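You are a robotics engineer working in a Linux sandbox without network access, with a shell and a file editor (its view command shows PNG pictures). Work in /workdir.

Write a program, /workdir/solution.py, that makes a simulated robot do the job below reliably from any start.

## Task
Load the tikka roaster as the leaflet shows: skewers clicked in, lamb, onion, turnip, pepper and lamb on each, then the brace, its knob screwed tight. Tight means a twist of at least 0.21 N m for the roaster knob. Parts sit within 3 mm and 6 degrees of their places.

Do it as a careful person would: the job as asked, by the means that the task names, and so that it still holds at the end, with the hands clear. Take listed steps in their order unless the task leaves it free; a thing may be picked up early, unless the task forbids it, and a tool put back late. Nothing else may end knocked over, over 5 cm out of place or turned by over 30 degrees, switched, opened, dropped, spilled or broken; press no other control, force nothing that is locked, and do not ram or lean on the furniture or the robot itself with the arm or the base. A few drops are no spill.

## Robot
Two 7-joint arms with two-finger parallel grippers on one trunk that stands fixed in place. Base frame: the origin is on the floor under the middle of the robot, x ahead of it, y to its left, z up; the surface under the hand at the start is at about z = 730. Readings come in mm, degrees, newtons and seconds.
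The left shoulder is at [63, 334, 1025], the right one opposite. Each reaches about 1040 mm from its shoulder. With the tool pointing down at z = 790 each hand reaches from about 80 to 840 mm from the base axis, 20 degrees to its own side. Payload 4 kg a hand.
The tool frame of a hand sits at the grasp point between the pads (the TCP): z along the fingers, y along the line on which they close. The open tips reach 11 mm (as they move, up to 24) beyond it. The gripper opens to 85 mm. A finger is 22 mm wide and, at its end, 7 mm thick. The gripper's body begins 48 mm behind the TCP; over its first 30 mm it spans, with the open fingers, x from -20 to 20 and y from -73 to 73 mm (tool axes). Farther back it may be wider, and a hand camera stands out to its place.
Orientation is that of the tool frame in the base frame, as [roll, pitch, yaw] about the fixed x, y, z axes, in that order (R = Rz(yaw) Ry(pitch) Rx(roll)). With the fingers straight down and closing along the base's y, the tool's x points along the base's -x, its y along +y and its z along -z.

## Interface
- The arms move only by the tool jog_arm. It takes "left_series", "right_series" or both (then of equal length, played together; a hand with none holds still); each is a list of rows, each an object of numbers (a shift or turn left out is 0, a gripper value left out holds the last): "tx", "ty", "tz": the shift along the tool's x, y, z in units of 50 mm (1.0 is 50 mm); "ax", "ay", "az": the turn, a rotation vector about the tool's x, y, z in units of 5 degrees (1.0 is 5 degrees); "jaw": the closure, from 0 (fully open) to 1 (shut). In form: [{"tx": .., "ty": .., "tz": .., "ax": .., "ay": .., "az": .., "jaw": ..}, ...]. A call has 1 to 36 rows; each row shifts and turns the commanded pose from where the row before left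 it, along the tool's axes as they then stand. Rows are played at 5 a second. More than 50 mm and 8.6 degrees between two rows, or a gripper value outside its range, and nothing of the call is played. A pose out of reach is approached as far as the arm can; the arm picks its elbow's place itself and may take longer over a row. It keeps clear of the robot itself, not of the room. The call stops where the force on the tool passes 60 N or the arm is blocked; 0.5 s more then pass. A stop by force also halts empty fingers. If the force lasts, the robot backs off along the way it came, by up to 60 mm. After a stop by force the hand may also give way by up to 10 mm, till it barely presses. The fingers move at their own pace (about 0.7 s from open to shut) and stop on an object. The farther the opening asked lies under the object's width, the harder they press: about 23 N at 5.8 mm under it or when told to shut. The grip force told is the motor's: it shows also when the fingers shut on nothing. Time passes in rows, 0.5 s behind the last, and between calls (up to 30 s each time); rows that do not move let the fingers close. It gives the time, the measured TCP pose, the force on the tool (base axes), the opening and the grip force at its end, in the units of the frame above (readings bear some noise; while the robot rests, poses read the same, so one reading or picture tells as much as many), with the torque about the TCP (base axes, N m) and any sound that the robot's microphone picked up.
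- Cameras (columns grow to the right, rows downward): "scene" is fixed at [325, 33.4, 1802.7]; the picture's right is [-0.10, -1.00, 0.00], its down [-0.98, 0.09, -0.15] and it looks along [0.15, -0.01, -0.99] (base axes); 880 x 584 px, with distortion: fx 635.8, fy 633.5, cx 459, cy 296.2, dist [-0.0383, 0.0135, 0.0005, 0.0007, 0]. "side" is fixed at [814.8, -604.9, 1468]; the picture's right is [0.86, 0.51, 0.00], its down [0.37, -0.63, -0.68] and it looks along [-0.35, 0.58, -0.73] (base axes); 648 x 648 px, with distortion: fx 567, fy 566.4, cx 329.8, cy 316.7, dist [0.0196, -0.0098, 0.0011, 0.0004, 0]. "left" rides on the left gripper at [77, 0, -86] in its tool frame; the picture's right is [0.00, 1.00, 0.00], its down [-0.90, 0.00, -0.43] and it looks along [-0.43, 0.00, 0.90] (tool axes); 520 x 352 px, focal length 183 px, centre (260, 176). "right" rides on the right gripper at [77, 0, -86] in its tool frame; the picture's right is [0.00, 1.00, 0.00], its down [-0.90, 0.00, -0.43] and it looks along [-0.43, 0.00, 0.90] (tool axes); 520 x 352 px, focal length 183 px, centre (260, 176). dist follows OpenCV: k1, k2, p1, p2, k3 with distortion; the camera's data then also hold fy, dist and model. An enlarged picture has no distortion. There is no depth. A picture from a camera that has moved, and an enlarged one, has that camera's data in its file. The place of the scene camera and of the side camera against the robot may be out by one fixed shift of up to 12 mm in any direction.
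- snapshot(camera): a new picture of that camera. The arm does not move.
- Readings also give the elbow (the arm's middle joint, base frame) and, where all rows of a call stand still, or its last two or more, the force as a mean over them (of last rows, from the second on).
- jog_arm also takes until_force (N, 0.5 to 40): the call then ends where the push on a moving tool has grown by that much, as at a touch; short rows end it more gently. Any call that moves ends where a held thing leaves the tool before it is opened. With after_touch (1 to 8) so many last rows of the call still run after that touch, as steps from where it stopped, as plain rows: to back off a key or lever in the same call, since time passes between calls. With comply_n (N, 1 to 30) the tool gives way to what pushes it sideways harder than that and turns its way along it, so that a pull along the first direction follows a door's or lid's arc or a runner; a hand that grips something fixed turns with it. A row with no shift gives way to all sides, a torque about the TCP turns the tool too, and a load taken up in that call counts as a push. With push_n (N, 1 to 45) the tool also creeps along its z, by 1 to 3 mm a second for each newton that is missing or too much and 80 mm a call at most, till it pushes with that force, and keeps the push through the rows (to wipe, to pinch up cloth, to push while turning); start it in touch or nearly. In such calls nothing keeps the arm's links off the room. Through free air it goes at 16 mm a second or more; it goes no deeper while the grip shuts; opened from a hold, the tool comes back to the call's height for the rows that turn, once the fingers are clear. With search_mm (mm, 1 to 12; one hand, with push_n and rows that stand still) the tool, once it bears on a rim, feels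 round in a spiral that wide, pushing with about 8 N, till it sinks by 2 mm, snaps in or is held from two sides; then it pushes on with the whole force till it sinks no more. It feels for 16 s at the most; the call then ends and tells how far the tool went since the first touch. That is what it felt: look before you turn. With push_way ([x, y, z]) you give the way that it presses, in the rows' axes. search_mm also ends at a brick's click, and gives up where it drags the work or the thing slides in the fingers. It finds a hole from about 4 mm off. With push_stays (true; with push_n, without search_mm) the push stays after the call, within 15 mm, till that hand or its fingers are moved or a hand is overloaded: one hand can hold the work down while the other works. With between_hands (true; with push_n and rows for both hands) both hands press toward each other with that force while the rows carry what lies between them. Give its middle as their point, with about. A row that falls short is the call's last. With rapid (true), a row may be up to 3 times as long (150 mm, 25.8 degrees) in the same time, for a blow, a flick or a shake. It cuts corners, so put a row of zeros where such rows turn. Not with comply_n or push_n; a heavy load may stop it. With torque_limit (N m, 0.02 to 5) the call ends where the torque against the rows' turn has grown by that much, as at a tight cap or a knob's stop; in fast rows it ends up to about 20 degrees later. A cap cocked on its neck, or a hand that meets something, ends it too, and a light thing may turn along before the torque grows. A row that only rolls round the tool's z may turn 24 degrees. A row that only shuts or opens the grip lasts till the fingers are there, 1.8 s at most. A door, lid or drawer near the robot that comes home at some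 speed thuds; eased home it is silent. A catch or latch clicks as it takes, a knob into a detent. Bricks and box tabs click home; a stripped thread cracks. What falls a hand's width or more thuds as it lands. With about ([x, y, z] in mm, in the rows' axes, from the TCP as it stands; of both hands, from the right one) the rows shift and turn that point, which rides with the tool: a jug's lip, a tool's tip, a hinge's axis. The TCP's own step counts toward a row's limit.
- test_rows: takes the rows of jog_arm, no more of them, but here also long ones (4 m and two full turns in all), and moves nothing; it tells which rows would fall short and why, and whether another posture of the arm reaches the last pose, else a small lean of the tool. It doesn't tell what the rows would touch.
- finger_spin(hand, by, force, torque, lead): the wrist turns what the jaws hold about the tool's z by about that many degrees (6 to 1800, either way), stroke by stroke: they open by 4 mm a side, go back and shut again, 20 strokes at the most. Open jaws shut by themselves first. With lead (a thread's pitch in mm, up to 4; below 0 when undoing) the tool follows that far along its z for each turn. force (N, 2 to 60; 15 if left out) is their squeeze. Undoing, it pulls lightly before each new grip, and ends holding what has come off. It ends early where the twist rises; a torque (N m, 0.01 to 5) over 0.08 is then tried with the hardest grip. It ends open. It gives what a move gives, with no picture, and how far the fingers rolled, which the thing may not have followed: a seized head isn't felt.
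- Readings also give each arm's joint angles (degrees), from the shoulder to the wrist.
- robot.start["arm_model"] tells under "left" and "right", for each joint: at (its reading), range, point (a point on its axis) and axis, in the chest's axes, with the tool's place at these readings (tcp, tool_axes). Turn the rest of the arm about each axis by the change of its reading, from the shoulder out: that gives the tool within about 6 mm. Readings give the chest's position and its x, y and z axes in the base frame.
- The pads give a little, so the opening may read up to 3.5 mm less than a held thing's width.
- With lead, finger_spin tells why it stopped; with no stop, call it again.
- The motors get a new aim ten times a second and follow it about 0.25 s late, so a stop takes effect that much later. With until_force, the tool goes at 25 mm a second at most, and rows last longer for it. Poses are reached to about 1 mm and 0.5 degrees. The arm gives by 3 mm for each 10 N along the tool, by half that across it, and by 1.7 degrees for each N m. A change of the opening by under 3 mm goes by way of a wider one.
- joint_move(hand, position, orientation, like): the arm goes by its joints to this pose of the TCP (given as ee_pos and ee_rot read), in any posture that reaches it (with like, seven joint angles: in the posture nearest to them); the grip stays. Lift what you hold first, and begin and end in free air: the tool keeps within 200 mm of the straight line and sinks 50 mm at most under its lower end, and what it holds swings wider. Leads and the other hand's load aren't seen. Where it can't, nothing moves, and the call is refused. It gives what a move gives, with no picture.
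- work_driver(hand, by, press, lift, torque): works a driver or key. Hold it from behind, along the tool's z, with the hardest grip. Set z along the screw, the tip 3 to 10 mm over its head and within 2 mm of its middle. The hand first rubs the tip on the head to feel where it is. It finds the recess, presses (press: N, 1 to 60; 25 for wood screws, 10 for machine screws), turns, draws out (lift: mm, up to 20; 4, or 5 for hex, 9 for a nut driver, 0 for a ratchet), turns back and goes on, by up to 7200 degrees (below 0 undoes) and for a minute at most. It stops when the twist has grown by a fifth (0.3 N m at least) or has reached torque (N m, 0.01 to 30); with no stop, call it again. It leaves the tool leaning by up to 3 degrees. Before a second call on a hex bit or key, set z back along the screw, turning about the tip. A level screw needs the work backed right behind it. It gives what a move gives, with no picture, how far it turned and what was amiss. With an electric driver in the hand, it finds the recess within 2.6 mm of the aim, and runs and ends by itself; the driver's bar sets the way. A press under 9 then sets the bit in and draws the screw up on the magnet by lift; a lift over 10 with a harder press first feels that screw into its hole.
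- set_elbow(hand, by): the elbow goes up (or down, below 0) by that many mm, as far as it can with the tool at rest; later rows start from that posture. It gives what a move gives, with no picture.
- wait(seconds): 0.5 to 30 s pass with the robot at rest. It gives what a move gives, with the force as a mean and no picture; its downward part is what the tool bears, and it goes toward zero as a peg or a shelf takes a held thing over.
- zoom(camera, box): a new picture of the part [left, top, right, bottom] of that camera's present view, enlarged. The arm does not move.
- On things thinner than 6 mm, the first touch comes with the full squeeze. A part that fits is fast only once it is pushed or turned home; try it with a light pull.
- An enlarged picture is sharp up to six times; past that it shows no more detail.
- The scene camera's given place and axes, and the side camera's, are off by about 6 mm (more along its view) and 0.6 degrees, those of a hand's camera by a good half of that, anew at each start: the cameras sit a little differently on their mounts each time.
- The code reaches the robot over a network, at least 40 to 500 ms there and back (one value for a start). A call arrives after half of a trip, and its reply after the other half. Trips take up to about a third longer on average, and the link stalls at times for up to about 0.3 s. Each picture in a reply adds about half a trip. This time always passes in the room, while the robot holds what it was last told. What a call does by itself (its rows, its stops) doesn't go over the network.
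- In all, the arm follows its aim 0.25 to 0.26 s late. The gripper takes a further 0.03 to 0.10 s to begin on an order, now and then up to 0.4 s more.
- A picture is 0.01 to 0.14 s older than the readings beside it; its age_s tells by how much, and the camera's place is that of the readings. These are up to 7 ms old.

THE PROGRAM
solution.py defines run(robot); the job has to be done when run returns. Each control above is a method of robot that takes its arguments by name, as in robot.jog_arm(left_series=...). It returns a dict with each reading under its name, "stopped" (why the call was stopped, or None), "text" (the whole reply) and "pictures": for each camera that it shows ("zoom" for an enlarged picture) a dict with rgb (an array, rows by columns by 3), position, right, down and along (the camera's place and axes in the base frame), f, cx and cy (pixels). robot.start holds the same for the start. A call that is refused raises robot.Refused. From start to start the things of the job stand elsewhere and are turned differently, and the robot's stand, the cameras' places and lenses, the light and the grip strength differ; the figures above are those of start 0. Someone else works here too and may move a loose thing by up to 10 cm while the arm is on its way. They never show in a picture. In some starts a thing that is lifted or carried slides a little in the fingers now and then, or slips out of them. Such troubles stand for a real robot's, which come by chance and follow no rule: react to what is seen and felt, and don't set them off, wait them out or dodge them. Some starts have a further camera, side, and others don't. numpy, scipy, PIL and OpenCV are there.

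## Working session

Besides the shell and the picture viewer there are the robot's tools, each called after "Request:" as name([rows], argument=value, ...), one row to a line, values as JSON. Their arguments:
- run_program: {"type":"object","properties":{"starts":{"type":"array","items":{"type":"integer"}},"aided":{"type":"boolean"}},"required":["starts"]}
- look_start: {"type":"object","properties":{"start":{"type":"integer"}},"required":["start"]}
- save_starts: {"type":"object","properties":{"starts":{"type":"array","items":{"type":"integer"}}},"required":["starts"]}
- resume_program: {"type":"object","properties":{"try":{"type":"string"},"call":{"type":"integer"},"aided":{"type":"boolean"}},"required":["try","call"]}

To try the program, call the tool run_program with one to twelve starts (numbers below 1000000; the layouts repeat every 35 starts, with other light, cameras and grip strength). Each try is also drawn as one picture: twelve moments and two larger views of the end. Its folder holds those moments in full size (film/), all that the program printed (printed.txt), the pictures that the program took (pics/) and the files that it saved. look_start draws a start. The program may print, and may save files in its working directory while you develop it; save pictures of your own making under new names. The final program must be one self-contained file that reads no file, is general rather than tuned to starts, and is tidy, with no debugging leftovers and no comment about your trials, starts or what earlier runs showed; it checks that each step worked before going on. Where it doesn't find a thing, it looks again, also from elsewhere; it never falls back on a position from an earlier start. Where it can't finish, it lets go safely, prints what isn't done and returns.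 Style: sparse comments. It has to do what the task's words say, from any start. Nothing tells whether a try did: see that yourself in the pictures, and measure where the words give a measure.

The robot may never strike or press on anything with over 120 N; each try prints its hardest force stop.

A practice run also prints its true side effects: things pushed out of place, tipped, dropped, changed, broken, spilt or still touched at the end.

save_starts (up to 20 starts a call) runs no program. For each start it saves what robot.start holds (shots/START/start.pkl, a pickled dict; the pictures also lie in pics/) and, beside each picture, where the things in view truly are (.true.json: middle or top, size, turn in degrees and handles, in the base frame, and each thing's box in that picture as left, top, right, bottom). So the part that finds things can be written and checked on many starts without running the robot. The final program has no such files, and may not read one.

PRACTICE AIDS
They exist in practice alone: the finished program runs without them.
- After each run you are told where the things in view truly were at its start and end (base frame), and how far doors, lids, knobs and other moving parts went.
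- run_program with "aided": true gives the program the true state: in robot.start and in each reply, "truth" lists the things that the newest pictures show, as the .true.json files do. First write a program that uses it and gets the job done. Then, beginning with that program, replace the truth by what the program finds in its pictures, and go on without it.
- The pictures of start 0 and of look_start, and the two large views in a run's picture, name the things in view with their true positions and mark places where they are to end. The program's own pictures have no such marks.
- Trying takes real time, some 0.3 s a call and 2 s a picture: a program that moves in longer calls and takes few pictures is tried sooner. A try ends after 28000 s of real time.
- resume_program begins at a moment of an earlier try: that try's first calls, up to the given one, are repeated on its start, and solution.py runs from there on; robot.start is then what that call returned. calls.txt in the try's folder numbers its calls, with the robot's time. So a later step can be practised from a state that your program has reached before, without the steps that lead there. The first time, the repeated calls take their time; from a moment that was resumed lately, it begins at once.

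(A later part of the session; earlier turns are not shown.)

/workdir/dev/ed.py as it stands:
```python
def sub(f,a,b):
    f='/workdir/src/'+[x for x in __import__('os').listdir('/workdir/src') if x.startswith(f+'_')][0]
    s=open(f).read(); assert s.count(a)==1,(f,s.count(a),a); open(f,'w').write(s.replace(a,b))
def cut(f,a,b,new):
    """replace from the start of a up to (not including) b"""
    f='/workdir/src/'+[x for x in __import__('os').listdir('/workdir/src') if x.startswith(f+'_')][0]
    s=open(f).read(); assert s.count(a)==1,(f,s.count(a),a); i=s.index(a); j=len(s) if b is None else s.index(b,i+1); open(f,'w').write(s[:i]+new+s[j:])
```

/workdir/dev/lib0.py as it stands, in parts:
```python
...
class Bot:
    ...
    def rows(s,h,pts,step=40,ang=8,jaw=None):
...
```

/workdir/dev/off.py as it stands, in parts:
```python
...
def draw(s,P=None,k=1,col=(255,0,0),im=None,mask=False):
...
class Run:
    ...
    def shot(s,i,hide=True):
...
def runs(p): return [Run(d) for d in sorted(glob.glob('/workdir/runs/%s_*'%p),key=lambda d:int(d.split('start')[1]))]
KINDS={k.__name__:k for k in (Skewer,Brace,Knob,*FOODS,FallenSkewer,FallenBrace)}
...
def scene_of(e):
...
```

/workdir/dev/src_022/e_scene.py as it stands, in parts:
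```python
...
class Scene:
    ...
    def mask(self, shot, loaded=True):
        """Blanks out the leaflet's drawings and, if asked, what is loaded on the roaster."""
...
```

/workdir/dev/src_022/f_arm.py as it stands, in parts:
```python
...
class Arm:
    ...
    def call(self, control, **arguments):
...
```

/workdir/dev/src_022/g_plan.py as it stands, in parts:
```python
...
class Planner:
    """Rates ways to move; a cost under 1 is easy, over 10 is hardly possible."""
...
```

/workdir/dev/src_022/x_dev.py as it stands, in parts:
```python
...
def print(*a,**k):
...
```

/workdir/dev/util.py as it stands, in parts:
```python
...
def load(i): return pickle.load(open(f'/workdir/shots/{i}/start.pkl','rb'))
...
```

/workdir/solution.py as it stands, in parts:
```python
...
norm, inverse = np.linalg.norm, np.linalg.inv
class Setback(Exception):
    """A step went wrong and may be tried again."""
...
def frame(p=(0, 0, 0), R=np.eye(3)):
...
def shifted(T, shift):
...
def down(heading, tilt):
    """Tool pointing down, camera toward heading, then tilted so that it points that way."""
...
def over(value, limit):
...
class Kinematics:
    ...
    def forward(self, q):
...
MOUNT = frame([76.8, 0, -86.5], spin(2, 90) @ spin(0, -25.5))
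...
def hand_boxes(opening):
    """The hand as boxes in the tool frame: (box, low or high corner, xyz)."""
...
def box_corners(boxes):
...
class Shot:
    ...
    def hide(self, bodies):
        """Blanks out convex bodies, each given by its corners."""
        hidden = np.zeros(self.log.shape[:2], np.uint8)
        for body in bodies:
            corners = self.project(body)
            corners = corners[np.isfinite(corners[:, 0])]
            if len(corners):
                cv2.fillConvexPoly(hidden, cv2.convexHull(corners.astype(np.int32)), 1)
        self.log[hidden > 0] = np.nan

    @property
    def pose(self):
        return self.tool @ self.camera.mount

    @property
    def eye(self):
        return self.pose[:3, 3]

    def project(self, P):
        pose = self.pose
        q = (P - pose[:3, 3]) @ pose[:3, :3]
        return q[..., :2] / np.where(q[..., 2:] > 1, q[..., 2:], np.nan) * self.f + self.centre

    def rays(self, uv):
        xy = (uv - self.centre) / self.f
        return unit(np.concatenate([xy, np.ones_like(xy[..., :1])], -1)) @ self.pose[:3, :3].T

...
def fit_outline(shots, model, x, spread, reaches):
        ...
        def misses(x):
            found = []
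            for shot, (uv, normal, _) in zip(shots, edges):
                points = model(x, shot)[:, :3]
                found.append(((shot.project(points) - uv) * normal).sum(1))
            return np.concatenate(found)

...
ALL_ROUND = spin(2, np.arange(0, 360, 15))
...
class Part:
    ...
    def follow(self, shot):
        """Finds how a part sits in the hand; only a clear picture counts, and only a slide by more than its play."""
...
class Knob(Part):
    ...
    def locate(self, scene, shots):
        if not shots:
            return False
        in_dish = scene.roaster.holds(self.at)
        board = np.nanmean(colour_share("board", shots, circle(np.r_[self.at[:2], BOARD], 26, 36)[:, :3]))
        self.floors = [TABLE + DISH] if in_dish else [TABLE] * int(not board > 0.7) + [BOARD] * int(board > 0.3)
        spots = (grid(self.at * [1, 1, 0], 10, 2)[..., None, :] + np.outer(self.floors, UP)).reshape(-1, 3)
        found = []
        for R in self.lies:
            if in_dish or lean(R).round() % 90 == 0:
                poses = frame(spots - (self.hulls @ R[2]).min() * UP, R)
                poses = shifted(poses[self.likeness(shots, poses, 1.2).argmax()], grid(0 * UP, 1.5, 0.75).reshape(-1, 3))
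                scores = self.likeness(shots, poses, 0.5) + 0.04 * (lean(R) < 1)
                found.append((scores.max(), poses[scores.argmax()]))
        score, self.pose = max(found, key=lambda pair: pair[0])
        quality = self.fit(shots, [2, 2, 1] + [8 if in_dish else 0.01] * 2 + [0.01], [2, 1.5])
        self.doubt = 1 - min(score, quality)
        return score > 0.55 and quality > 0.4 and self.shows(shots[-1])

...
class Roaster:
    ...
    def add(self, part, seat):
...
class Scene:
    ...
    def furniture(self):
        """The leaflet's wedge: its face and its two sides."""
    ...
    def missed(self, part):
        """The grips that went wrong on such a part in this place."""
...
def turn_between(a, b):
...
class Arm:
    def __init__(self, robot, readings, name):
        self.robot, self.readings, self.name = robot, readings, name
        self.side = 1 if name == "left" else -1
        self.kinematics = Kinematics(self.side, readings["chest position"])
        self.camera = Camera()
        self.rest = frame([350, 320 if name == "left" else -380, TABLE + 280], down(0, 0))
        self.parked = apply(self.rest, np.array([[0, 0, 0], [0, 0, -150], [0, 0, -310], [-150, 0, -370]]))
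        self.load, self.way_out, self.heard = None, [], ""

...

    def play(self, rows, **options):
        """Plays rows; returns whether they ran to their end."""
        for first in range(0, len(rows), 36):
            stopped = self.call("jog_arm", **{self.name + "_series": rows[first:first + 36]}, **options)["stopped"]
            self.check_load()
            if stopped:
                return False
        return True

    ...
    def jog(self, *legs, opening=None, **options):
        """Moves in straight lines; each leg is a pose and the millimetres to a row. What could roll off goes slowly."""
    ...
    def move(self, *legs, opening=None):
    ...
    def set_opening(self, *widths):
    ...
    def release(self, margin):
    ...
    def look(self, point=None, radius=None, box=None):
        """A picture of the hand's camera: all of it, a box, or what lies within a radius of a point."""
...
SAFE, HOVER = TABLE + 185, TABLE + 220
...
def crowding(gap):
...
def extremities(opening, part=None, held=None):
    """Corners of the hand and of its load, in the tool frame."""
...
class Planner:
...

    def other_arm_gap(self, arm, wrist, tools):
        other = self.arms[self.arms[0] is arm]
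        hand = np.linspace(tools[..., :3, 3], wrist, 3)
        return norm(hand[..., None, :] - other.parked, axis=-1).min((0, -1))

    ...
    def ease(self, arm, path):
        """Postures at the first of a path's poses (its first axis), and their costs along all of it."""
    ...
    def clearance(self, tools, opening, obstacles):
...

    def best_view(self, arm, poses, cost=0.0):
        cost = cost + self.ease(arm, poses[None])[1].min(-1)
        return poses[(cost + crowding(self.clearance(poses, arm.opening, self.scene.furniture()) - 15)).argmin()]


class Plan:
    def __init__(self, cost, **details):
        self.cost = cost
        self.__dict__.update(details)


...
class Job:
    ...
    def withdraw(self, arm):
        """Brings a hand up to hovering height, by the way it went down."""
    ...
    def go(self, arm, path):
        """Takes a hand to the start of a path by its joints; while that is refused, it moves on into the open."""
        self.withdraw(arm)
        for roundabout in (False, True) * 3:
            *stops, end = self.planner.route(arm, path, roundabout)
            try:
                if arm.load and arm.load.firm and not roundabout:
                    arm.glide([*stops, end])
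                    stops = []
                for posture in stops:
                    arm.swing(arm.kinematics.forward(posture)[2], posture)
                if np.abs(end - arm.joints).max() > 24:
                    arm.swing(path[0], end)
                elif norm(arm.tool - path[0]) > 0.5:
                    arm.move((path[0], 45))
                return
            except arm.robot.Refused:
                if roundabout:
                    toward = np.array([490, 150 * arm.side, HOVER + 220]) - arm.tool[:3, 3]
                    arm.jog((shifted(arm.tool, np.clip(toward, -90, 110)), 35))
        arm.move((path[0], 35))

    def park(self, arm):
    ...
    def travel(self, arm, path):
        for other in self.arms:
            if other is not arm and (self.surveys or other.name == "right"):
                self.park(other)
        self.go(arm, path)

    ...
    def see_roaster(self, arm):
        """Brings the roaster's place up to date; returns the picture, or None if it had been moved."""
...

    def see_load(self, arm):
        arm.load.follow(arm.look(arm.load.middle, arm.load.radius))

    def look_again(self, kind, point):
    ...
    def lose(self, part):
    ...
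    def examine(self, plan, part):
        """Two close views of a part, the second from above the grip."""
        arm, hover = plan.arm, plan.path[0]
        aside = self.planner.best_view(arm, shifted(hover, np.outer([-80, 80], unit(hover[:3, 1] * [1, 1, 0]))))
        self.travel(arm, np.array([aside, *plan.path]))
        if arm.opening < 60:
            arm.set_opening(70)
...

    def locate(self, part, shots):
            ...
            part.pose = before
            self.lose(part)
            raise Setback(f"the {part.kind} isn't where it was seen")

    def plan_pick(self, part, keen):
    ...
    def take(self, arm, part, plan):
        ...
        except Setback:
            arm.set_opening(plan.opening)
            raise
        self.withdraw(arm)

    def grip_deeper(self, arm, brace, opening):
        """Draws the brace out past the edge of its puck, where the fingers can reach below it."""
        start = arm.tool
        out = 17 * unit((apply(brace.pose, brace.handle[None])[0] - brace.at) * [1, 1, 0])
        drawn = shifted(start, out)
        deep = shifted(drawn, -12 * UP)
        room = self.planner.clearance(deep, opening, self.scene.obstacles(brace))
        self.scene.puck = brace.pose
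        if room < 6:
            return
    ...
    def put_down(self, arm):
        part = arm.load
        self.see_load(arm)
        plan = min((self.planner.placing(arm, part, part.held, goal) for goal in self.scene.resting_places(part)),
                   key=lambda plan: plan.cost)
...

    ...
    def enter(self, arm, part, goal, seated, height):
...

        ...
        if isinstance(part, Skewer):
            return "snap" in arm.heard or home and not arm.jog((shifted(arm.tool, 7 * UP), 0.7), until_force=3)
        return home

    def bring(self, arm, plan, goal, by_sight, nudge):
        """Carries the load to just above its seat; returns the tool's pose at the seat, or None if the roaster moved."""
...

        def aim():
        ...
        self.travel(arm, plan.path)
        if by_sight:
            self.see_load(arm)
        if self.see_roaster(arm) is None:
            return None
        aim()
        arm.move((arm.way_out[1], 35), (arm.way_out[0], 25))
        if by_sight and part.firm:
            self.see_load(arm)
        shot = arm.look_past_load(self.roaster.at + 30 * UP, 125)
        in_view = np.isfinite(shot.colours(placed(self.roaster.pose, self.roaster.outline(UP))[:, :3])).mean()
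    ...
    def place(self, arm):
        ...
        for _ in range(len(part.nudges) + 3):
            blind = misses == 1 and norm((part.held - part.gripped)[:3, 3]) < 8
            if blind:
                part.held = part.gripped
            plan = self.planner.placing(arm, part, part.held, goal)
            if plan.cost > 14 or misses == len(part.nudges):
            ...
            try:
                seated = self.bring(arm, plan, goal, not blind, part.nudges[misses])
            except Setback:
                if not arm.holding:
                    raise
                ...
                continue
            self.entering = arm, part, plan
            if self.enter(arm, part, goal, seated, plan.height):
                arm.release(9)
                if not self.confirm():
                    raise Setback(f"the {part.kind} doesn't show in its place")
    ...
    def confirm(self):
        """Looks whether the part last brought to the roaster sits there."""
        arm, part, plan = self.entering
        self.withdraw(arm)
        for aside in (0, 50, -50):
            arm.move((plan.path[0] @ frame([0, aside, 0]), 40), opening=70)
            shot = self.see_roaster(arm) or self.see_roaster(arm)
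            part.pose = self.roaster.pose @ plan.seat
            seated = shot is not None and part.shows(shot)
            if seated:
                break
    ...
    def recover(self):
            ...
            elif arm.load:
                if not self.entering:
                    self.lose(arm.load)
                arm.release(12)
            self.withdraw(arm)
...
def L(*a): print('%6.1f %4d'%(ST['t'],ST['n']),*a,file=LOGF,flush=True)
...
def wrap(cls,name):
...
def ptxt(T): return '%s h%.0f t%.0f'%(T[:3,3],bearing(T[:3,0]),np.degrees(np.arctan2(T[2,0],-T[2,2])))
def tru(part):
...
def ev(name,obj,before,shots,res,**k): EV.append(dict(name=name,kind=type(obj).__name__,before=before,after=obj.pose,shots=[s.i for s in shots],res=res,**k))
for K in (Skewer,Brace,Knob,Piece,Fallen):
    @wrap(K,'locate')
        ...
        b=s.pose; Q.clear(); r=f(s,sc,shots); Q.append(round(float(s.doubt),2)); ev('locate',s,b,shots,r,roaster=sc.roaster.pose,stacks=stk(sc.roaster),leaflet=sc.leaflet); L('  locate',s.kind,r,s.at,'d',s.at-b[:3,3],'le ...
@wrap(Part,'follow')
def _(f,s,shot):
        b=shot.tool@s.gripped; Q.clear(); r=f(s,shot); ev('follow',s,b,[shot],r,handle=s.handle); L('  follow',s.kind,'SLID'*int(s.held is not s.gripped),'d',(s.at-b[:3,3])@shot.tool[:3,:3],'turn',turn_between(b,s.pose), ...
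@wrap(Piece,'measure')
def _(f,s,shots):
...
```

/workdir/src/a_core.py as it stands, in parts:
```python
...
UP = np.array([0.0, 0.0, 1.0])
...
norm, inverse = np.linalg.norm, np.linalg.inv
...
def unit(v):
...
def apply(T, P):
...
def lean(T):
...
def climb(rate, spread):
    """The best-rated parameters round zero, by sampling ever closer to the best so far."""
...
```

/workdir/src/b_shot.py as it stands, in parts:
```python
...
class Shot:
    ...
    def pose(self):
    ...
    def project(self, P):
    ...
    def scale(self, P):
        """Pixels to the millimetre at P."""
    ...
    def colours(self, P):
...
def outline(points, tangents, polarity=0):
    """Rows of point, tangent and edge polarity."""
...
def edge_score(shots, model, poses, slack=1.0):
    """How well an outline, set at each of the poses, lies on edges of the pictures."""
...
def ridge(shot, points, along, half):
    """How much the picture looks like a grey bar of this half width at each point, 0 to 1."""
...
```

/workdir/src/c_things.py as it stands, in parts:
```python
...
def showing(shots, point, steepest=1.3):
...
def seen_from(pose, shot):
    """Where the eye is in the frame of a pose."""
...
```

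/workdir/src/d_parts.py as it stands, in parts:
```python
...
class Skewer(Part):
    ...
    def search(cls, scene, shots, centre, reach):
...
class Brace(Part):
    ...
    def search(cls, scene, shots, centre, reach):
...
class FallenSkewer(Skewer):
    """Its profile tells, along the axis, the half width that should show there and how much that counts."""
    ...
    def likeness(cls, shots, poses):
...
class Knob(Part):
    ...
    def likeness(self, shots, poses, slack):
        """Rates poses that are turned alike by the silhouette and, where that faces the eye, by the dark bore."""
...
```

```bash
cd /workdir/dev; export OMP_NUM_THREADS=1 OPENBLAS_NUM_THREADS=1; cat > rod5.py <<'E'
from off import *
out=[]
orig=FallenSkewer.settle
def settle(s,shots):
    if not shots: return False
    orig(s,shots)
    def rate(part,slack): return np.array([edge_score([sh],s.outline(seen_from(s.pose,sh))[part],s.pose[None],slack)[0] for sh in shots])
    z=np.arange(8,122,8.)
    rid=np.array([np.nanmean(ridge(sh,apply(s.pose,np.outer(z,UP)),s.pose[None,:3,2],2.5)) for sh in shots])
    s.feat=dict(rod=rate(slice(34),.45),col=rate(slice(34,None),.45),lik=float(s.likeness(shots,s.pose[None])[0]),rid=rid,n=len(shots))
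    C.append(s); return True
FallenSkewer.settle=settle
for nm in sys.argv[2:]:
    r=Run(nm); n=0
    for e in r.EV:
        if e['name']=='again' and e['kind']=='Skewer' and n<3:
            n+=1; S=[r.shot(i,hide=False) for i in e['shots']]; sc=scene_of(e); C=[]
            for s in S: sc.mask(s)
            FallenSkewer.search(sc,S,e['point'],230)
            out.append((nm,e['shots'],[(p.pose,p.doubt,p.feat) for p in C]))
pickle.dump(out,open(sys.argv[1],'wb'))
E
ls -d ../runs/020_* | sed 's/.*start//' | tr '\n' ' '
(python rod5.py /tmp/r5a.pkl 020_0 020_1 020_2 020_3 020_4 020_5 020_6 2>&1 | tail -3) & (python rod5.py /tmp/r5b.pkl $(ls -d ../runs/020_* | sed 's/.*start//' | awk '$1>6{print "020_"$1}') 022_10 022_22 2>&1 | tail -3); wait
```

```text
0 1 10 11 12 13 2 3 4 5 6 8 
```

```bash
cd /workdir/dev; export OMP_NUM_THREADS=1 OPENBLAS_NUM_THREADS=1; cat > rod6.py <<'E'
from off import *
D=pickle.load(open('/tmp/r5a.pkl','rb'))+pickle.load(open('/tmp/r5b.pkl','rb'))
k=0; ims=[]; R={}
for nm,sh,C in D:
    kept=[]
    for pose,d,f in sorted(C,key=lambda c:c[1]-c[2]['lik']):
        m=apply(pose,55*UP[None])[0]
        if any(norm(m-o)<24 for o in kept): continue
        kept.append(m)
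        if d-f['lik']<0.45:
            r=R.setdefault(nm,Run(nm)); S=[r.shot(i,hide=False) for i in sh]; S=showing(S,m,2)
            if any(norm(m-o[1])<5 and o[0]==nm for o in ims and [i[1:] for i in ims]): continue
            s=S[int(np.argmax([np.isfinite(x.colours(apply(pose,np.outer(np.arange(-20,130,10),UP)))).mean()+.01*x.scale(m) for x in S]))]
            im=draw(s,apply(pose,np.outer([-28,-13,0,133],UP)),k=2); u=s.project(m)*2; h=int(110*s.scale(m)*2)
            im=cv2.resize(cv2.getRectSubPix(im,(2*h,2*h),tuple(map(float,u))),(170,170)); cv2.putText(im,str(k),(2,14),0,.5,(255,255,0),2)
            ims.append((im,nm,m)); print(k,nm,sh[0],'l%.0f d%.2f lik%.2f rod%.2f col%.2f rid%.2f n%d'%(lean(pose),d,f['lik'],f['rod'].mean(),f['col'].mean(),np.nanmean(f['rid']),f['n'])); k+=1
I=[i[0] for i in ims]; I+=[I[0]*0]*(-len(I)%9)
cv2.imwrite('../v/a.png',np.vstack([np.hstack(I[i:i+9]) for i in range(0,len(I),9)])[...,::-1])
E
python rod6.py
```

```text
0 020_0 24 l89 d0.26 lik0.75 rod0.81 col0.93 rid0.72 n4
1 020_0 32 l87 d0.30 lik0.90 rod0.93 col0.77 rid0.95 n4
2 020_1 29 l76 d0.36 lik0.71 rod0.71 col0.94 rid0.67 n3
3 020_1 29 l18 d0.53 lik0.53 rod0.57 col0.90 rid0.52 n4
4 020_1 29 l34 d0.70 lik0.43 rod0.57 col0.74 rid0.44 n3
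5 020_1 37 l93 d0.85 lik0.56 rod0.64 col0.51 rid0.59 n4
6 020_2 24 l94 d0.48 lik0.82 rod0.84 col0.68 rid0.87 n4
7 020_2 32 l0 d0.60 lik0.34 rod0.71 col0.69 rid0.41 n4
8 020_2 114 l91 d0.88 lik0.65 rod0.84 col0.29 rid0.75 n4
9 020_3 24 l84 d0.38 lik0.77 rod0.76 col0.87 rid0.78 n4
10 020_3 32 l88 d0.07 lik0.99 rod1.00 col0.93 rid1.00 n4
11 020_3 32 l87 d0.75 lik0.62 rod0.81 col0.44 rid0.68 n4
12 020_3 83 l62 d0.39 lik0.00 rod0.85 col0.76 ridnan n1
13 020_4 24 l92 d0.52 lik0.88 rod0.89 col0.59 rid0.92 n4
14 020_4 24 l90 d0.90 lik0.53 rod0.69 col0.41 rid0.79 n4
15 020_4 126 l93 d0.68 lik0.47 rod0.80 col0.53 rid0.61 n4
16 020_5 24 l0 d0.64 lik0.67 rod0.77 col0.59 rid0.69 n4
17 020_5 24 l51 d0.98 lik0.54 rod0.59 col0.43 rid0.88 n1
18 020_5 32 l89 d0.12 lik0.88 rod0.98 col0.90 rid0.95 n4
19 020_5 32 l85 d0.67 lik0.56 rod0.96 col0.37 rid0.90 n4
20 020_5 32 l88 d0.90 lik0.59 rod0.81 col0.29 rid0.67 n4
21 020_5 32 l89 d0.85 lik0.47 rod0.84 col0.31 rid0.59 n4
22 020_5 139 l93 d0.75 lik0.35 rod0.74 col0.51 rid0.42 n4
23 020_6 24 l89 d0.25 lik0.84 rod0.83 col0.92 rid0.88 n4
24 020_6 24 l90 d0.85 lik0.44 rod0.86 col0.30 rid0.45 n4
25 020_6 32 l94 d0.54 lik0.90 rod0.81 col0.65 rid0.91 n4
26 020_6 113 l92 d0.71 lik0.55 rod0.69 col0.60 rid0.69 n2
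27 020_10 24 l2 d0.60 lik0.52 rod0.72 col0.68 rid0.58 n2
28 020_10 24 l0 d0.75 lik0.38 rod0.67 col0.58 rid0.46 n4
29 020_10 24 l93 d0.96 lik0.58 rod0.79 col0.25 rid0.75 n4
30 020_10 24 l90 d0.92 lik0.48 rod0.75 col0.33 rid0.55 n4
31 020_10 44 l0 d0.18 lik0.83 rod0.87 col0.95 rid0.83 n4
32 020_11 24 l95 d0.08 lik1.00 rod1.00 col0.92 rid1.00 n4
33 020_11 24 l88 d0.58 lik0.22 rod0.82 col0.60 rid0.32 n4
34 020_11 48 l94 d0.06 lik0.93 rod1.00 col0.94 rid1.00 n4
35 020_11 48 l89 d0.67 lik0.68 rod0.99 col0.34 rid1.00 n3
36 020_11 60 l81 d0.36 lik0.62 rod0.72 col0.92 rid0.57 n4
37 020_11 60 l98 d0.68 lik0.39 rod0.68 col0.64 rid0.35 n4
38 020_12 24 l2 d0.46 lik0.73 rod0.75 col0.79 rid0.70 n3
39 020_12 60 l0 d0.20 lik0.81 rod0.84 col0.95 rid0.78 n4
40 020_12 80 l0 d0.20 lik0.82 rod0.85 col0.95 rid0.80 n4
41 020_13 24 l98 d0.48 lik0.68 rod0.75 col0.77 rid0.66 n4
42 020_13 32 l76 d0.54 lik0.54 rod0.86 col0.60 rid0.64 n4
43 020_13 81 l39 d0.14 lik0.56 rod0.93 col0.93 rid1.00 n4
44 020_13 81 l92 d0.87 lik0.52 rod0.71 col0.43 rid0.74 n4
45 020_8 24 l85 d0.23 lik0.83 rod0.84 col0.93 rid0.81 n4
46 020_8 24 l90 d0.89 lik0.51 rod0.80 col0.31 rid0.72 n4
47 020_8 24 l92 d0.92 lik0.49 rod0.79 col0.29 rid0.70 n4
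48 020_8 33 l83 d0.20 lik0.68 rod0.91 col0.89 rid0.89 n3
49 020_8 33 l93 d0.76 lik0.74 rod0.82 col0.42 rid0.77 n4
50 022_10 56 l90 d0.84 lik0.78 rod0.80 col0.36 rid0.84 n4
51 022_10 56 l3 d0.67 lik0.59 rod0.64 col0.68 rid0.59 n3
52 022_10 56 l90 d0.95 lik0.66 rod0.80 col0.25 rid0.85 n4
53 022_10 56 l90 d0.96 lik0.63 rod0.74 col0.31 rid0.66 n4
54 022_10 109 l83 d0.31 lik0.86 rod0.85 col0.84 rid0.97 n4
55 022_10 109 l94 d0.71 lik0.34 rod0.71 col0.59 rid0.32 n3
56 022_22 35 l0 d0.22 lik0.79 rod0.83 col0.95 rid0.76 n4
57 022_22 35 l89 d0.64 lik0.54 rod0.79 col0.57 rid0.70 n4
58 022_22 35 l90 d0.91 lik0.57 rod0.79 col0.31 rid0.73 n4
59 022_22 103 l90 d1.00 lik0.71 rod0.76 col0.24 rid0.86 n4
60 022_22 122 l37 d0.52 lik0.59 rod0.96 col0.52 rid1.00 n1
```

View /workdir/v/a.png

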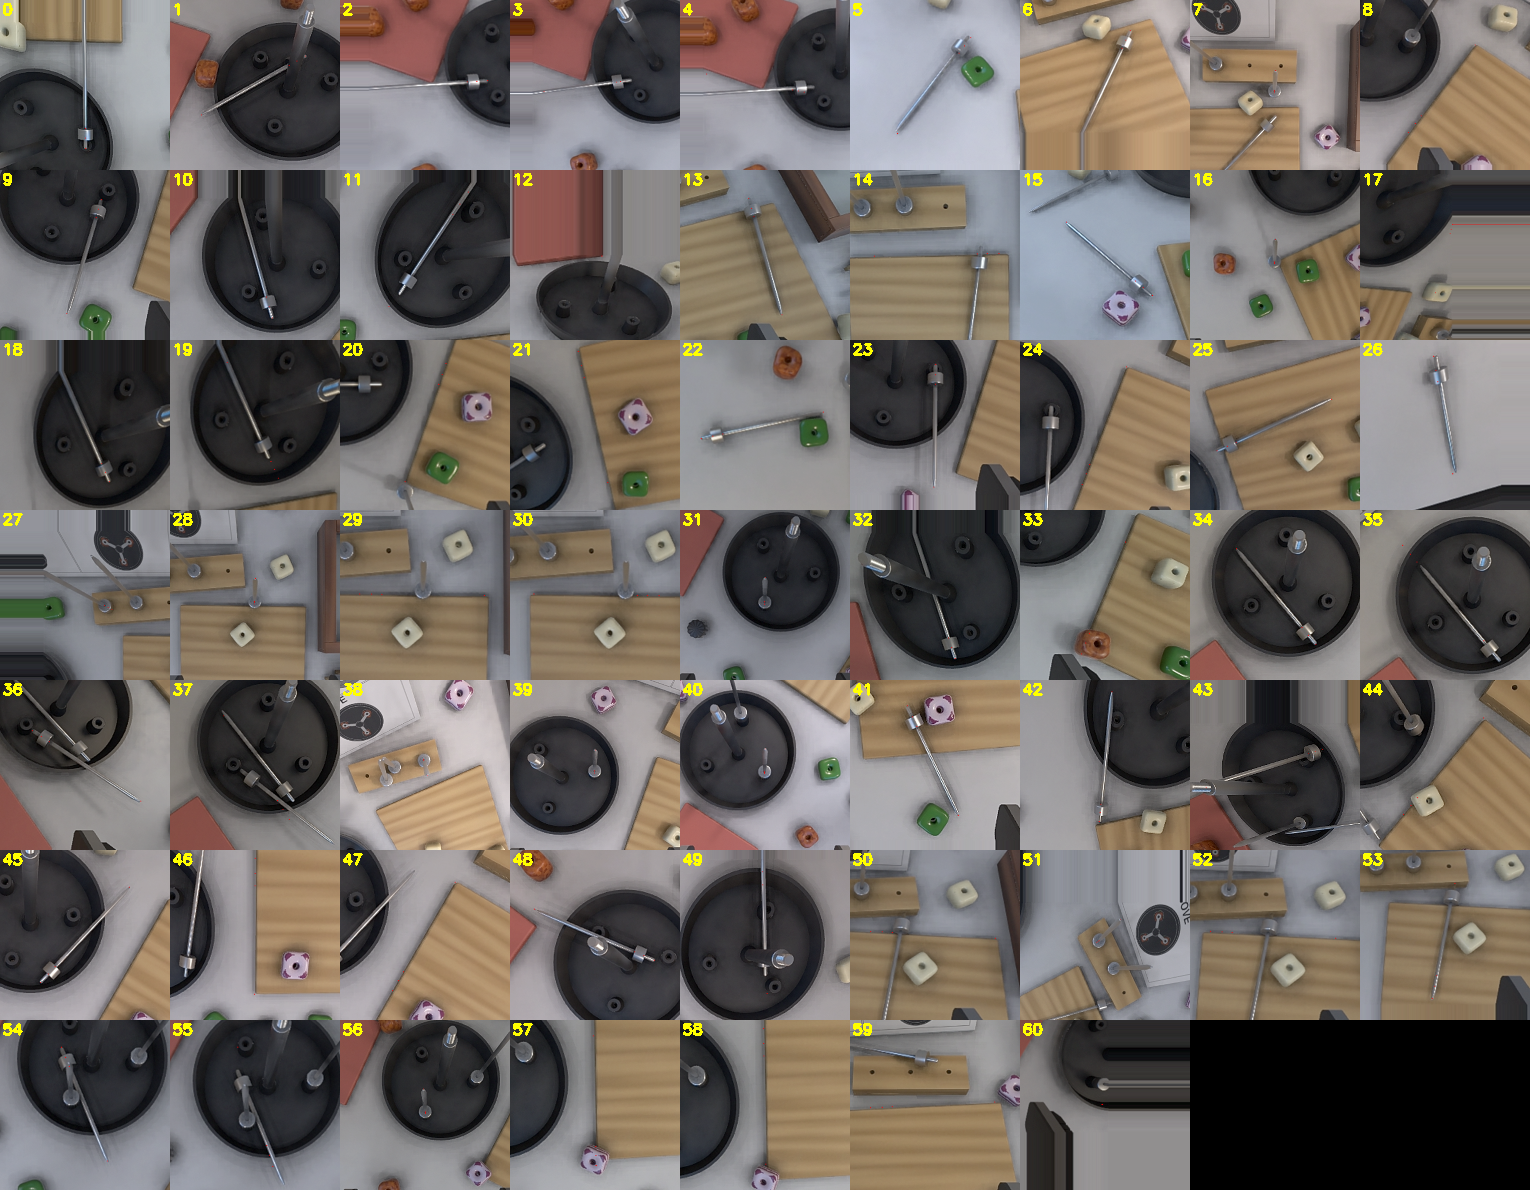

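```bash
cd /workdir/dev; export OMP_NUM_THREADS=1 OPENBLAS_NUM_THREADS=1; cat > rod7.py <<'E'
from off import *
D=pickle.load(open('/tmp/r5a.pkl','rb'))+pickle.load(open('/tmp/r5b.pkl','rb'))
TRUE=[0,1,2,5,6,7,9,10,13,15,16,18,22,23,25,26,27,28,31,32,34,36,38,39,40,41,42,43,45,48,50,51,54,56,59]; DUP=[11,19,35,37,49,52,53,55]
k=0; ims=[]; R={}; rows=[]
for nm,sh,C in D:
    kept=[]
    for pose,d,f in sorted(C,key=lambda c:c[1]-c[2]['lik']):
        m=apply(pose,55*UP[None])[0]
        if any(norm(m-o)<24 for o in kept): continue
        kept.append(m)
        if d-f['lik']<0.45:
            r=R.setdefault(nm,Run(nm))
            if any(norm(m-o[1])<5 and o[0]==nm for o in ims): continue
            S=[r.shot(i) for i in sh]; S=showing(S,m,2)
            ims.append((nm,m)); P=apply(pose,np.outer(np.arange(10,125,6),UP)); sd=[]; sd2=[]
            for s in S:
                side=unit(np.cross(pose[:3,2],P-s.eye)); a,b=s.colours(P+7*side),s.colours(P-7*side); sd.append(np.tanh(norm(a-b,axis=-1)/0.4)**2)
            rows.append(('T' if k in TRUE else 'd' if k in DUP else 'F',k,d,f['lik'],np.nanmean(sd),f['n'],lean(pose))); k+=1
for r in sorted(rows,key=lambda r:r[2]+.5*r[4]-.5*r[3]): print('%s %2d d%.2f lik%.2f sides%.2f n%d l%.0f'%r,'%.2f'%(r[2]+.5*r[4]-.5*r[3]))
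E
python rod7.py
```

```text
T 32 d0.08 lik1.00 sides0.25 n4 l95 -0.29
T 10 d0.07 lik0.99 sides0.33 n4 l88 -0.25
T 18 d0.12 lik0.88 sides0.34 n4 l89 -0.15
T 34 d0.06 lik0.93 sides0.55 n4 l94 -0.13
T 31 d0.18 lik0.83 sides0.34 n4 l0 -0.07
T  1 d0.30 lik0.90 sides0.21 n4 l87 -0.05
T 40 d0.20 lik0.82 sides0.37 n4 l0 -0.03
T 56 d0.22 lik0.79 sides0.35 n4 l0 -0.01
T 39 d0.20 lik0.81 sides0.40 n4 l0 -0.00
T 23 d0.25 lik0.84 sides0.36 n4 l89 0.01
T 45 d0.23 lik0.83 sides0.45 n4 l85 0.04
T 43 d0.14 lik0.56 sides0.43 n4 l39 0.08
T 54 d0.31 lik0.86 sides0.43 n4 l83 0.10
T 48 d0.20 lik0.68 sides0.49 n3 l83 0.10
T  0 d0.26 lik0.75 sides0.45 n4 l89 0.11
T  9 d0.38 lik0.77 sides0.35 n4 l84 0.17
T  2 d0.36 lik0.71 sides0.33 n3 l76 0.17
T 25 d0.54 lik0.90 sides0.24 n4 l94 0.21
T  6 d0.48 lik0.82 sides0.33 n4 l94 0.24
T 36 d0.36 lik0.62 sides0.39 n4 l81 0.24
T 13 d0.52 lik0.88 sides0.33 n4 l92 0.25
T 41 d0.48 lik0.68 sides0.33 n4 l98 0.31
T 16 d0.64 lik0.67 sides0.44 n4 l0 0.52
T 26 d0.71 lik0.55 sides0.20 n2 l92 0.53
F  3 d0.53 lik0.53 sides0.53 n4 l18 0.53
d 19 d0.67 lik0.56 sides0.32 n4 l85 0.55
T 42 d0.54 lik0.54 sides0.64 n4 l76 0.59
T 15 d0.68 lik0.47 sides0.32 n4 l93 0.60
d 35 d0.67 lik0.68 sides0.57 n3 l89 0.61
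d 11 d0.75 lik0.62 sides0.42 n4 l87 0.65
T  7 d0.60 lik0.34 sides0.45 n4 l0 0.66
d 49 d0.76 lik0.74 sides0.54 n4 l93 0.66
T  5 d0.85 lik0.56 sides0.22 n4 l93 0.68
F 57 d0.64 lik0.54 sides0.64 n4 l89 0.69
T 28 d0.75 lik0.38 sides0.34 n4 l0 0.73
F  4 d0.70 lik0.43 sides0.53 n3 l34 0.75
d 53 d0.96 lik0.63 sides0.32 n4 l90 0.80
F  8 d0.88 lik0.65 sides0.66 n4 l91 0.88
F 12 d0.39 lik0.00 sidesnan n1 l62 nan
F 60 d0.52 lik0.59 sides0.97 n1 l37 0.71
T 50 d0.84 lik0.78 sides0.63 n4 l90 0.77
F 33 d0.58 lik0.22 sides0.67 n4 l88 0.81
T 22 d0.75 lik0.35 sides0.51 n4 l93 0.83
d 37 d0.68 lik0.39 sides0.73 n4 l98 0.85
d 55 d0.71 lik0.34 sides0.68 n3 l94 0.88
F 17 d0.98 lik0.54 sides0.46 n1 l51 0.94
F 58 d0.91 lik0.57 sides0.64 n4 l90 0.94
d 52 d0.95 lik0.66 sides0.64 n4 l90 0.95
F 21 d0.85 lik0.47 sides0.67 n4 l89 0.95
T 59 d1.00 lik0.71 sides0.62 n4 l90 0.96
F 14 d0.90 lik0.53 sides0.66 n4 l90 0.96
F 20 d0.90 lik0.59 sides0.70 n4 l88 0.96
F 24 d0.85 lik0.44 sides0.67 n4 l90 0.96
T 27 d0.60 lik0.52 sidesnan n2 l2 nan
F 44 d0.87 lik0.52 sides0.72 n4 l92 0.97
F 30 d0.92 lik0.48 sides0.59 n4 l90 0.97
F 29 d0.96 lik0.58 sides0.61 n4 l93 0.97
T 38 d0.46 lik0.73 sidesnan n3 l2 nan
F 46 d0.89 lik0.51 sides0.73 n4 l90 1.00
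F 47 d0.92 lik0.49 sides0.69 n4 l92 1.02
T 51 d0.67 lik0.59 sidesnan n3 l3 nan
```

```bash
cd /workdir/dev; cat > e30.py <<'E'
from ed import *
sub('d','''        if not shots:
            return False
        self.pose = poses(climb(lambda x: self.likeness(shots, poses(x)), [3, 3, 4, 3, 3, 0]))
        for slack in (1.0, 0.45):
            self.pose = poses(climb(lambda x: rate(x, slack), slack * np.array([2, 2, 4, 2, 2, 0])))
        self.doubt = 2 - rate(np.zeros(6), 0.45, slice(34)) - rate(np.zeros(6), 0.45, slice(34, None))
        return self.doubt < 0.6
''','''        if len(shots) < 2:
            return False
        self.pose = poses(climb(lambda x: self.likeness(shots, poses(x)), [3, 3, 4, 3, 3, 0]))
        for slack in (1.0, 0.45):
            self.pose = poses(climb(lambda x: rate(x, slack), slack * np.array([2, 2, 4, 2, 2, 0])))
        rod, collar = (rate(np.zeros(6), 0.45, part) for part in (slice(34), slice(34, None)))
        self.doubt = 2.3 - rod - collar - self.likeness(shots, self.pose) / 2
        return self.doubt < 0.9
''')
sub('d','''        found = []
        for R in self.lies:
            if in_dish or lean(R).round() % 90 == 0:''','''        found, may_lean = [], in_dish or scene.missed(self)
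        for R in self.lies:
            if may_lean or lean(R).round() % 90 == 0:''')
sub('d','[8 if in_dish else 0.01]','[8 if may_lean else 0.01]')
sub('f','''        self.parked = apply(self.rest, np.array([[0, 0, 0], [0, 0, -150], [0, 0, -310], [-150, 0, -370]]))
''','')
sub('f','''    def play(self, rows''','''    @property
    def stance(self):
        """Points of hand and forearm while the other arm moves: at rest, unless this one holds something."""
        if not self.load:
            return apply(self.rest, np.array([[0, 0, 0], [0, 0, -150], [0, 0, -310], [-150, 0, -370]]))
        elbow, wrist, tool = self.kinematics.forward(self.joints)
        return np.vstack([np.linspace(tool[:3, 3], wrist, 3), (wrist + elbow) / 2])

    def play(self, rows''')
sub('g','other.parked','other.stance')
sub('g','''

class Plan:''','''
    def watching(self, arm, holder):
        """Where a hand's camera sees the other hand's load from beside, about along the line on which it is gripped."""
        R = down(np.arange(0, 360, 15)[:, None, None], np.array([-45, -30, -15, 0, 30, 45, 60])[:, None])
        sight = R @ MOUNT[:3, :3] @ unit(np.array([[x, y, 1] for x in (-0.7, 0, 0.7) for y in (-0.4, 0)]))[..., None]
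        poses = frame(holder.load.middle - 320 * sight[..., 0] - R @ MOUNT[:3, 3], R).reshape(-1, 4, 4)
        lowest = apply(poses, extremities(arm.opening))[..., 2].min(-1)
        cost = 3 * (1 - np.abs(sight.reshape(-1, 3) @ holder.tool[:3, 1])) + (over(SAFE + 10, lowest) / 5) ** 2
        cost += self.view_cost(arm, poses)
        return Plan(cost.min(), path=poses[cost.argmin()][None])


class Plan:''')
cut('g','    def best_view(','    def watching','''    def view_cost(self, arm, poses):
        room = self.clearance(poses, arm.opening, self.scene.furniture())
        return self.ease(arm, poses[None])[1].min(-1) + crowding(room - 15)

    def best_view(self, arm, poses, cost=0.0):
        return poses[(cost + self.view_cost(arm, poses)).argmin()]

''')
sub('g','''        other = self.arms[self.arms[0] is arm]
        hand = np.linspace(tools[..., :3, 3], wrist, 3)
        return norm(hand[..., None, :] - other.stance, axis=-1).min((0, -1))''','''        hand = np.linspace(tools[..., :3, 3], wrist, 3)
        return norm(hand[..., None, :] - self.other(arm).stance, axis=-1).min((0, -1))''')
sub('g','''    def other_arm_gap(''','''    def other(self, arm):
        return self.arms[self.arms[0] is arm]

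    def other_arm_gap(''')
sub('h','''        for other in self.arms:
            if other is not arm and (self.surveys or other.name == "right"):
                self.park(other)
        self.go(arm, path)''','''        if self.surveys or arm.name == "left":
            self.park(self.planner.other(arm))
        self.go(arm, path)''')
sub('h','''    def see_load(self, arm):
        arm.load.follow(arm.look(arm.load.middle, arm.load.radius))
''','''    def see_load(self, arm, view):
        """Looks how a hand's load sits in its fingers."""
        part, watcher = arm.load, self.planner.other(arm)
        plan = self.planner.watching(watcher, arm) if view is BESIDE else None
        if view is BLIND or plan and plan.cost > 8:
            return
        shots = [arm.look(part.middle, part.radius)]
        if plan:
            self.go(watcher, plan.path)
            shots.append(watcher.look(part.middle, part.radius + 30))
            shots[-1].hide(apply(arm.tool, box_corners(hand_boxes(arm.opening))))
            self.park(watcher)
        part.follow(arm.tool, shots)
        arm.play([{}])
''')
sub('h','''        aside = self.planner.best_view(arm, shifted(hover, np.outer([-80, 80], unit(hover[:3, 1] * [1, 1, 0]))))
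''','''        ways = ALL_ROUND[..., 0]
        aside = self.planner.best_view(arm, shifted(hover, (80 + 8 * part.vagueness) * ways), 2 - 2 * abs(ways @ hover[:3, 1]))
''')
sub('h','''            arm.set_opening(plan.opening)
            raise
        self.withdraw(arm)
''','''            arm.set_opening(plan.opening)
            raise
        if type(part) is Skewer and part.origin is None and self.is_fast(arm):
            arm.release(9)
            self.scene.parts.remove(part)
            self.roaster.add(part, inverse(self.roaster.pose) @ part.pose)
            raise Setback("this skewer is clicked in already")
        self.withdraw(arm)

    @staticmethod
    def is_fast(arm):
        return not arm.jog((shifted(arm.tool, 7 * UP), 0.7), until_force=3)
''')
sub('h','home and not arm.jog((shifted(arm.tool, 7 * UP), 0.7), until_force=3)','home and self.is_fast(arm)')
sub('h','''        part = arm.load
        self.see_load(arm)
''','''        part = arm.load
        self.see_load(arm, part.views[-1])
''')
sub('h','def bring(self, arm, plan, goal, by_sight, nudge):','def bring(self, arm, plan, goal, view, nudge):')
sub('h','''        if by_sight:
            self.see_load(arm)
        if self.see_roaster(arm) is None:
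            return None
        aim()
        arm.move((arm.way_out[1], 35), (arm.way_out[0], 25))
        if by_sight and part.firm:
            self.see_load(arm)
''','''        self.see_load(arm, view)
        if self.see_roaster(arm) is None:
            return None
        aim()
        if isinstance(part, Skewer):
            arm.move((arm.way_out[1], 35))
            if not arm.jog((arm.way_out[0], 5), until_force=5):
                raise Setback("something stands in the skewer's way")
        else:
            arm.move((arm.way_out[1], 35), (arm.way_out[0], 25))
        if view is OWN and part.firm:
            self.see_load(arm, view)
''')
sub('h','''            blind = misses == 1 and norm((part.held - part.gripped)[:3, 3]) < 8
            if blind:
                part.held = part.gripped
''','''            view = part.views[min(misses, len(part.views) - 1)]
            if view is BLIND:
                part.held = part.gripped
''')
sub('h','''            try:
                seated = self.bring(arm, plan, goal, not blind, part.nudges[misses])
''','''            self.entering = arm, part, plan
            try:
                seated = self.bring(arm, plan, goal, view, part.nudges[misses])
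''')
sub('h','''                continue
            self.entering = arm, part, plan
            if self.enter''','''                continue
            if self.enter''')
sub('h','''            self.withdraw(arm)
            self.entering, misses = None, misses + 1
''','''            self.withdraw(arm)
            misses += 1
''')
sub('h','''        arm, part, plan = self.entering
        self.withdraw(arm)
        for aside in (0, 50, -50):
            arm.move((plan.path[0] @ frame([0, aside, 0]), 40), opening=70)
''','''        arm, part, plan = self.entering
        last_seen = part.pose
        self.withdraw(arm)
        if norm(turn_between(arm.tool, plan.path[0])) > 30:
            self.travel(arm, plan.path[:1])
        for aside in (0, 50, -50):
            arm.move((plan.path[0] @ frame([0, aside, 0]), 40), opening=70)
''')
sub('h','''        else:
            self.lose(part)
        return seated''','''        else:
            part.pose = last_seen
            self.lose(part)
        return seated''')
sub('h','''                if not self.entering:
                    self.lose(arm.load)
''','''                if not self.entering or isinstance(arm.load, Skewer):
                    self.entering = None
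                    self.lose(arm.load)
''')
sub('x','for K in (Skewer,Brace,Knob,Piece,Fallen):','for K in (Skewer,Brace,Knob,Piece,FallenSkewer,FallenBrace):')
cut('x',"@wrap(Part,'follow')","@wrap(Piece,'measure')",'''for K in (Part,Skewer):
    @wrap(K,'follow')
    def _(f,s,tool,shots):
        b=tool@s.gripped; h=s.held; Q.clear(); r=f(s,tool,shots); ev('follow',s,b,shots,r,handle=s.handle,gripped=s.gripped,tool=tool); L('  follow',s.kind,len(shots),'SLID'*int(s.held is not s.gripped),'d',(s.at-b[:3,3])@tool[:3,:3],'turn',turn_between(b,s.pose),Q,tru(s),'pic',shots[-1].i); return r
@wrap(Planner,'watching')
def _(f,s,arm,holder):
    p=f(s,arm,holder); L('  watching %.1f'%p.cost,arm.name[0],ptxt(p.path[0]),'holder',ptxt(holder.tool)); return p
''')
E
python e30.py; cd ..; ./build.sh dev "LAYERS[:]=[]; LIMIT=800; DROPS.update(skewer=1)"; python -c "import ast;ast.parse(open('solution.py').read())"; awk 'length>125' src/[a-h]_*.py | cut -c1-60; cat build.sh
```

```text
2418 solution.py
        aside = self.planner.best_view(arm, shifted(hover, (
#!/bin/bash
# build.sh [dev [extra python]]
cd /workdir; cat src/[a-w]_*.py > solution.py
if [ "$1" = dev ]; then cat src/x_dev.py >> solution.py; echo "$2" >> solution.py; fi
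python -m py_compile solution.py && wc -l solution.py
```

```bash
cd /workdir/dev; export OMP_NUM_THREADS=1 OPENBLAS_NUM_THREADS=1; python - <<'E'
from ed import *
sub('g','for y in (-0.4, 0)]','for y in (-0.4, -0.1)]')
sub('h','''        ways = ALL_ROUND[..., 0]
        aside = self.planner.best_view(arm, shifted(hover, (80 + 8 * part.vagueness) * ways), 2 - 2 * abs(ways @ hover[:3, 1]))
''','''        ways, far = ALL_ROUND[..., 0], 80 + 8 * part.vagueness
        aside = self.planner.best_view(arm, shifted(hover, far * ways), 2 - 2 * np.abs(ways @ hover[:3, 1]))
''')
E
cat > w1.py <<'E'
from off import *
for r in runs('021')[:12]:
    ev=[e for e in r.EV if e['name']=='follow' and e['kind'] in('Skewer','Brace','Knob')][::3]
    ag=[e for e in r.EV if e['name']=='locate'][0]
    for e in ev:
        x=r.SH[e['shots'][0]]; call=[c for c in r.CALLS if c[0]==x['n']][0]
        rd={'chest position':[0,0,1024.7]}; rd.update([c for c in r.CALLS if c[1]!=x['hand']][-1][4]); rd.update(call[4])
        o='left' if x['hand']=='right' else 'right'
        arms=[Arm(None,rd,n) for n in('right','left')]; sc=scene_of(ag); P=Planner(sc,arms); h=arms[x['hand']=='left']; w=P.other(h)
        h.load=KINDS[e['kind']](e['after']); t=time.time(); p=P.watching(w,h); dt=time.time()-t
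        sight=unit(h.load.middle-(p.path[0]@MOUNT)[:3,3])
        print(r.name,e['kind'],h.name[0],ptxt(h.tool),'| %.1f'%p.cost,ptxt(p.path[0]),'along %.2f down %.2f'%(abs(sight@h.tool[:3,1]),sight[2]),'%.1fs'%dt)
E
python w1.py | head -50
```

```text
Traceback (most recent call last):
  File "/workdir/dev/w1.py", line 10, in <module>
    h.load=KINDS[e['kind']](e['after']); t=time.time(); p=P.watching(w,h); dt=time.time()-t
                                                          ~~~~~~~~~~^^^^^
  File "/workdir/src/g_plan.py", line 228, in watching
    cost = 3 * (1 - np.abs(sight.reshape(-1, 3) @ holder.tool[:3, 1])) + (over(SAFE + 10, lowest) / 5) ** 2
                                                  ^^^^^^^^^^^
  File "/workdir/src/f_arm.py", line 31, in tool
    return frame(self.reading("ee_pos"), Rotation.from_euler("xyz", self.reading("ee_rot"), degrees=True).as_matrix())
                 ~~~~~~~~~~~~^^^^^^^^^^
  File "/workdir/src/f_arm.py", line 27, in reading
    return np.array(self.readings[f"{self.name}_{name}"], float)
                    ~~~~~~~~~~~~~^^^^^^^^^^^^^^^^^^^^^^^
KeyError: 'right_ee_pos'
```

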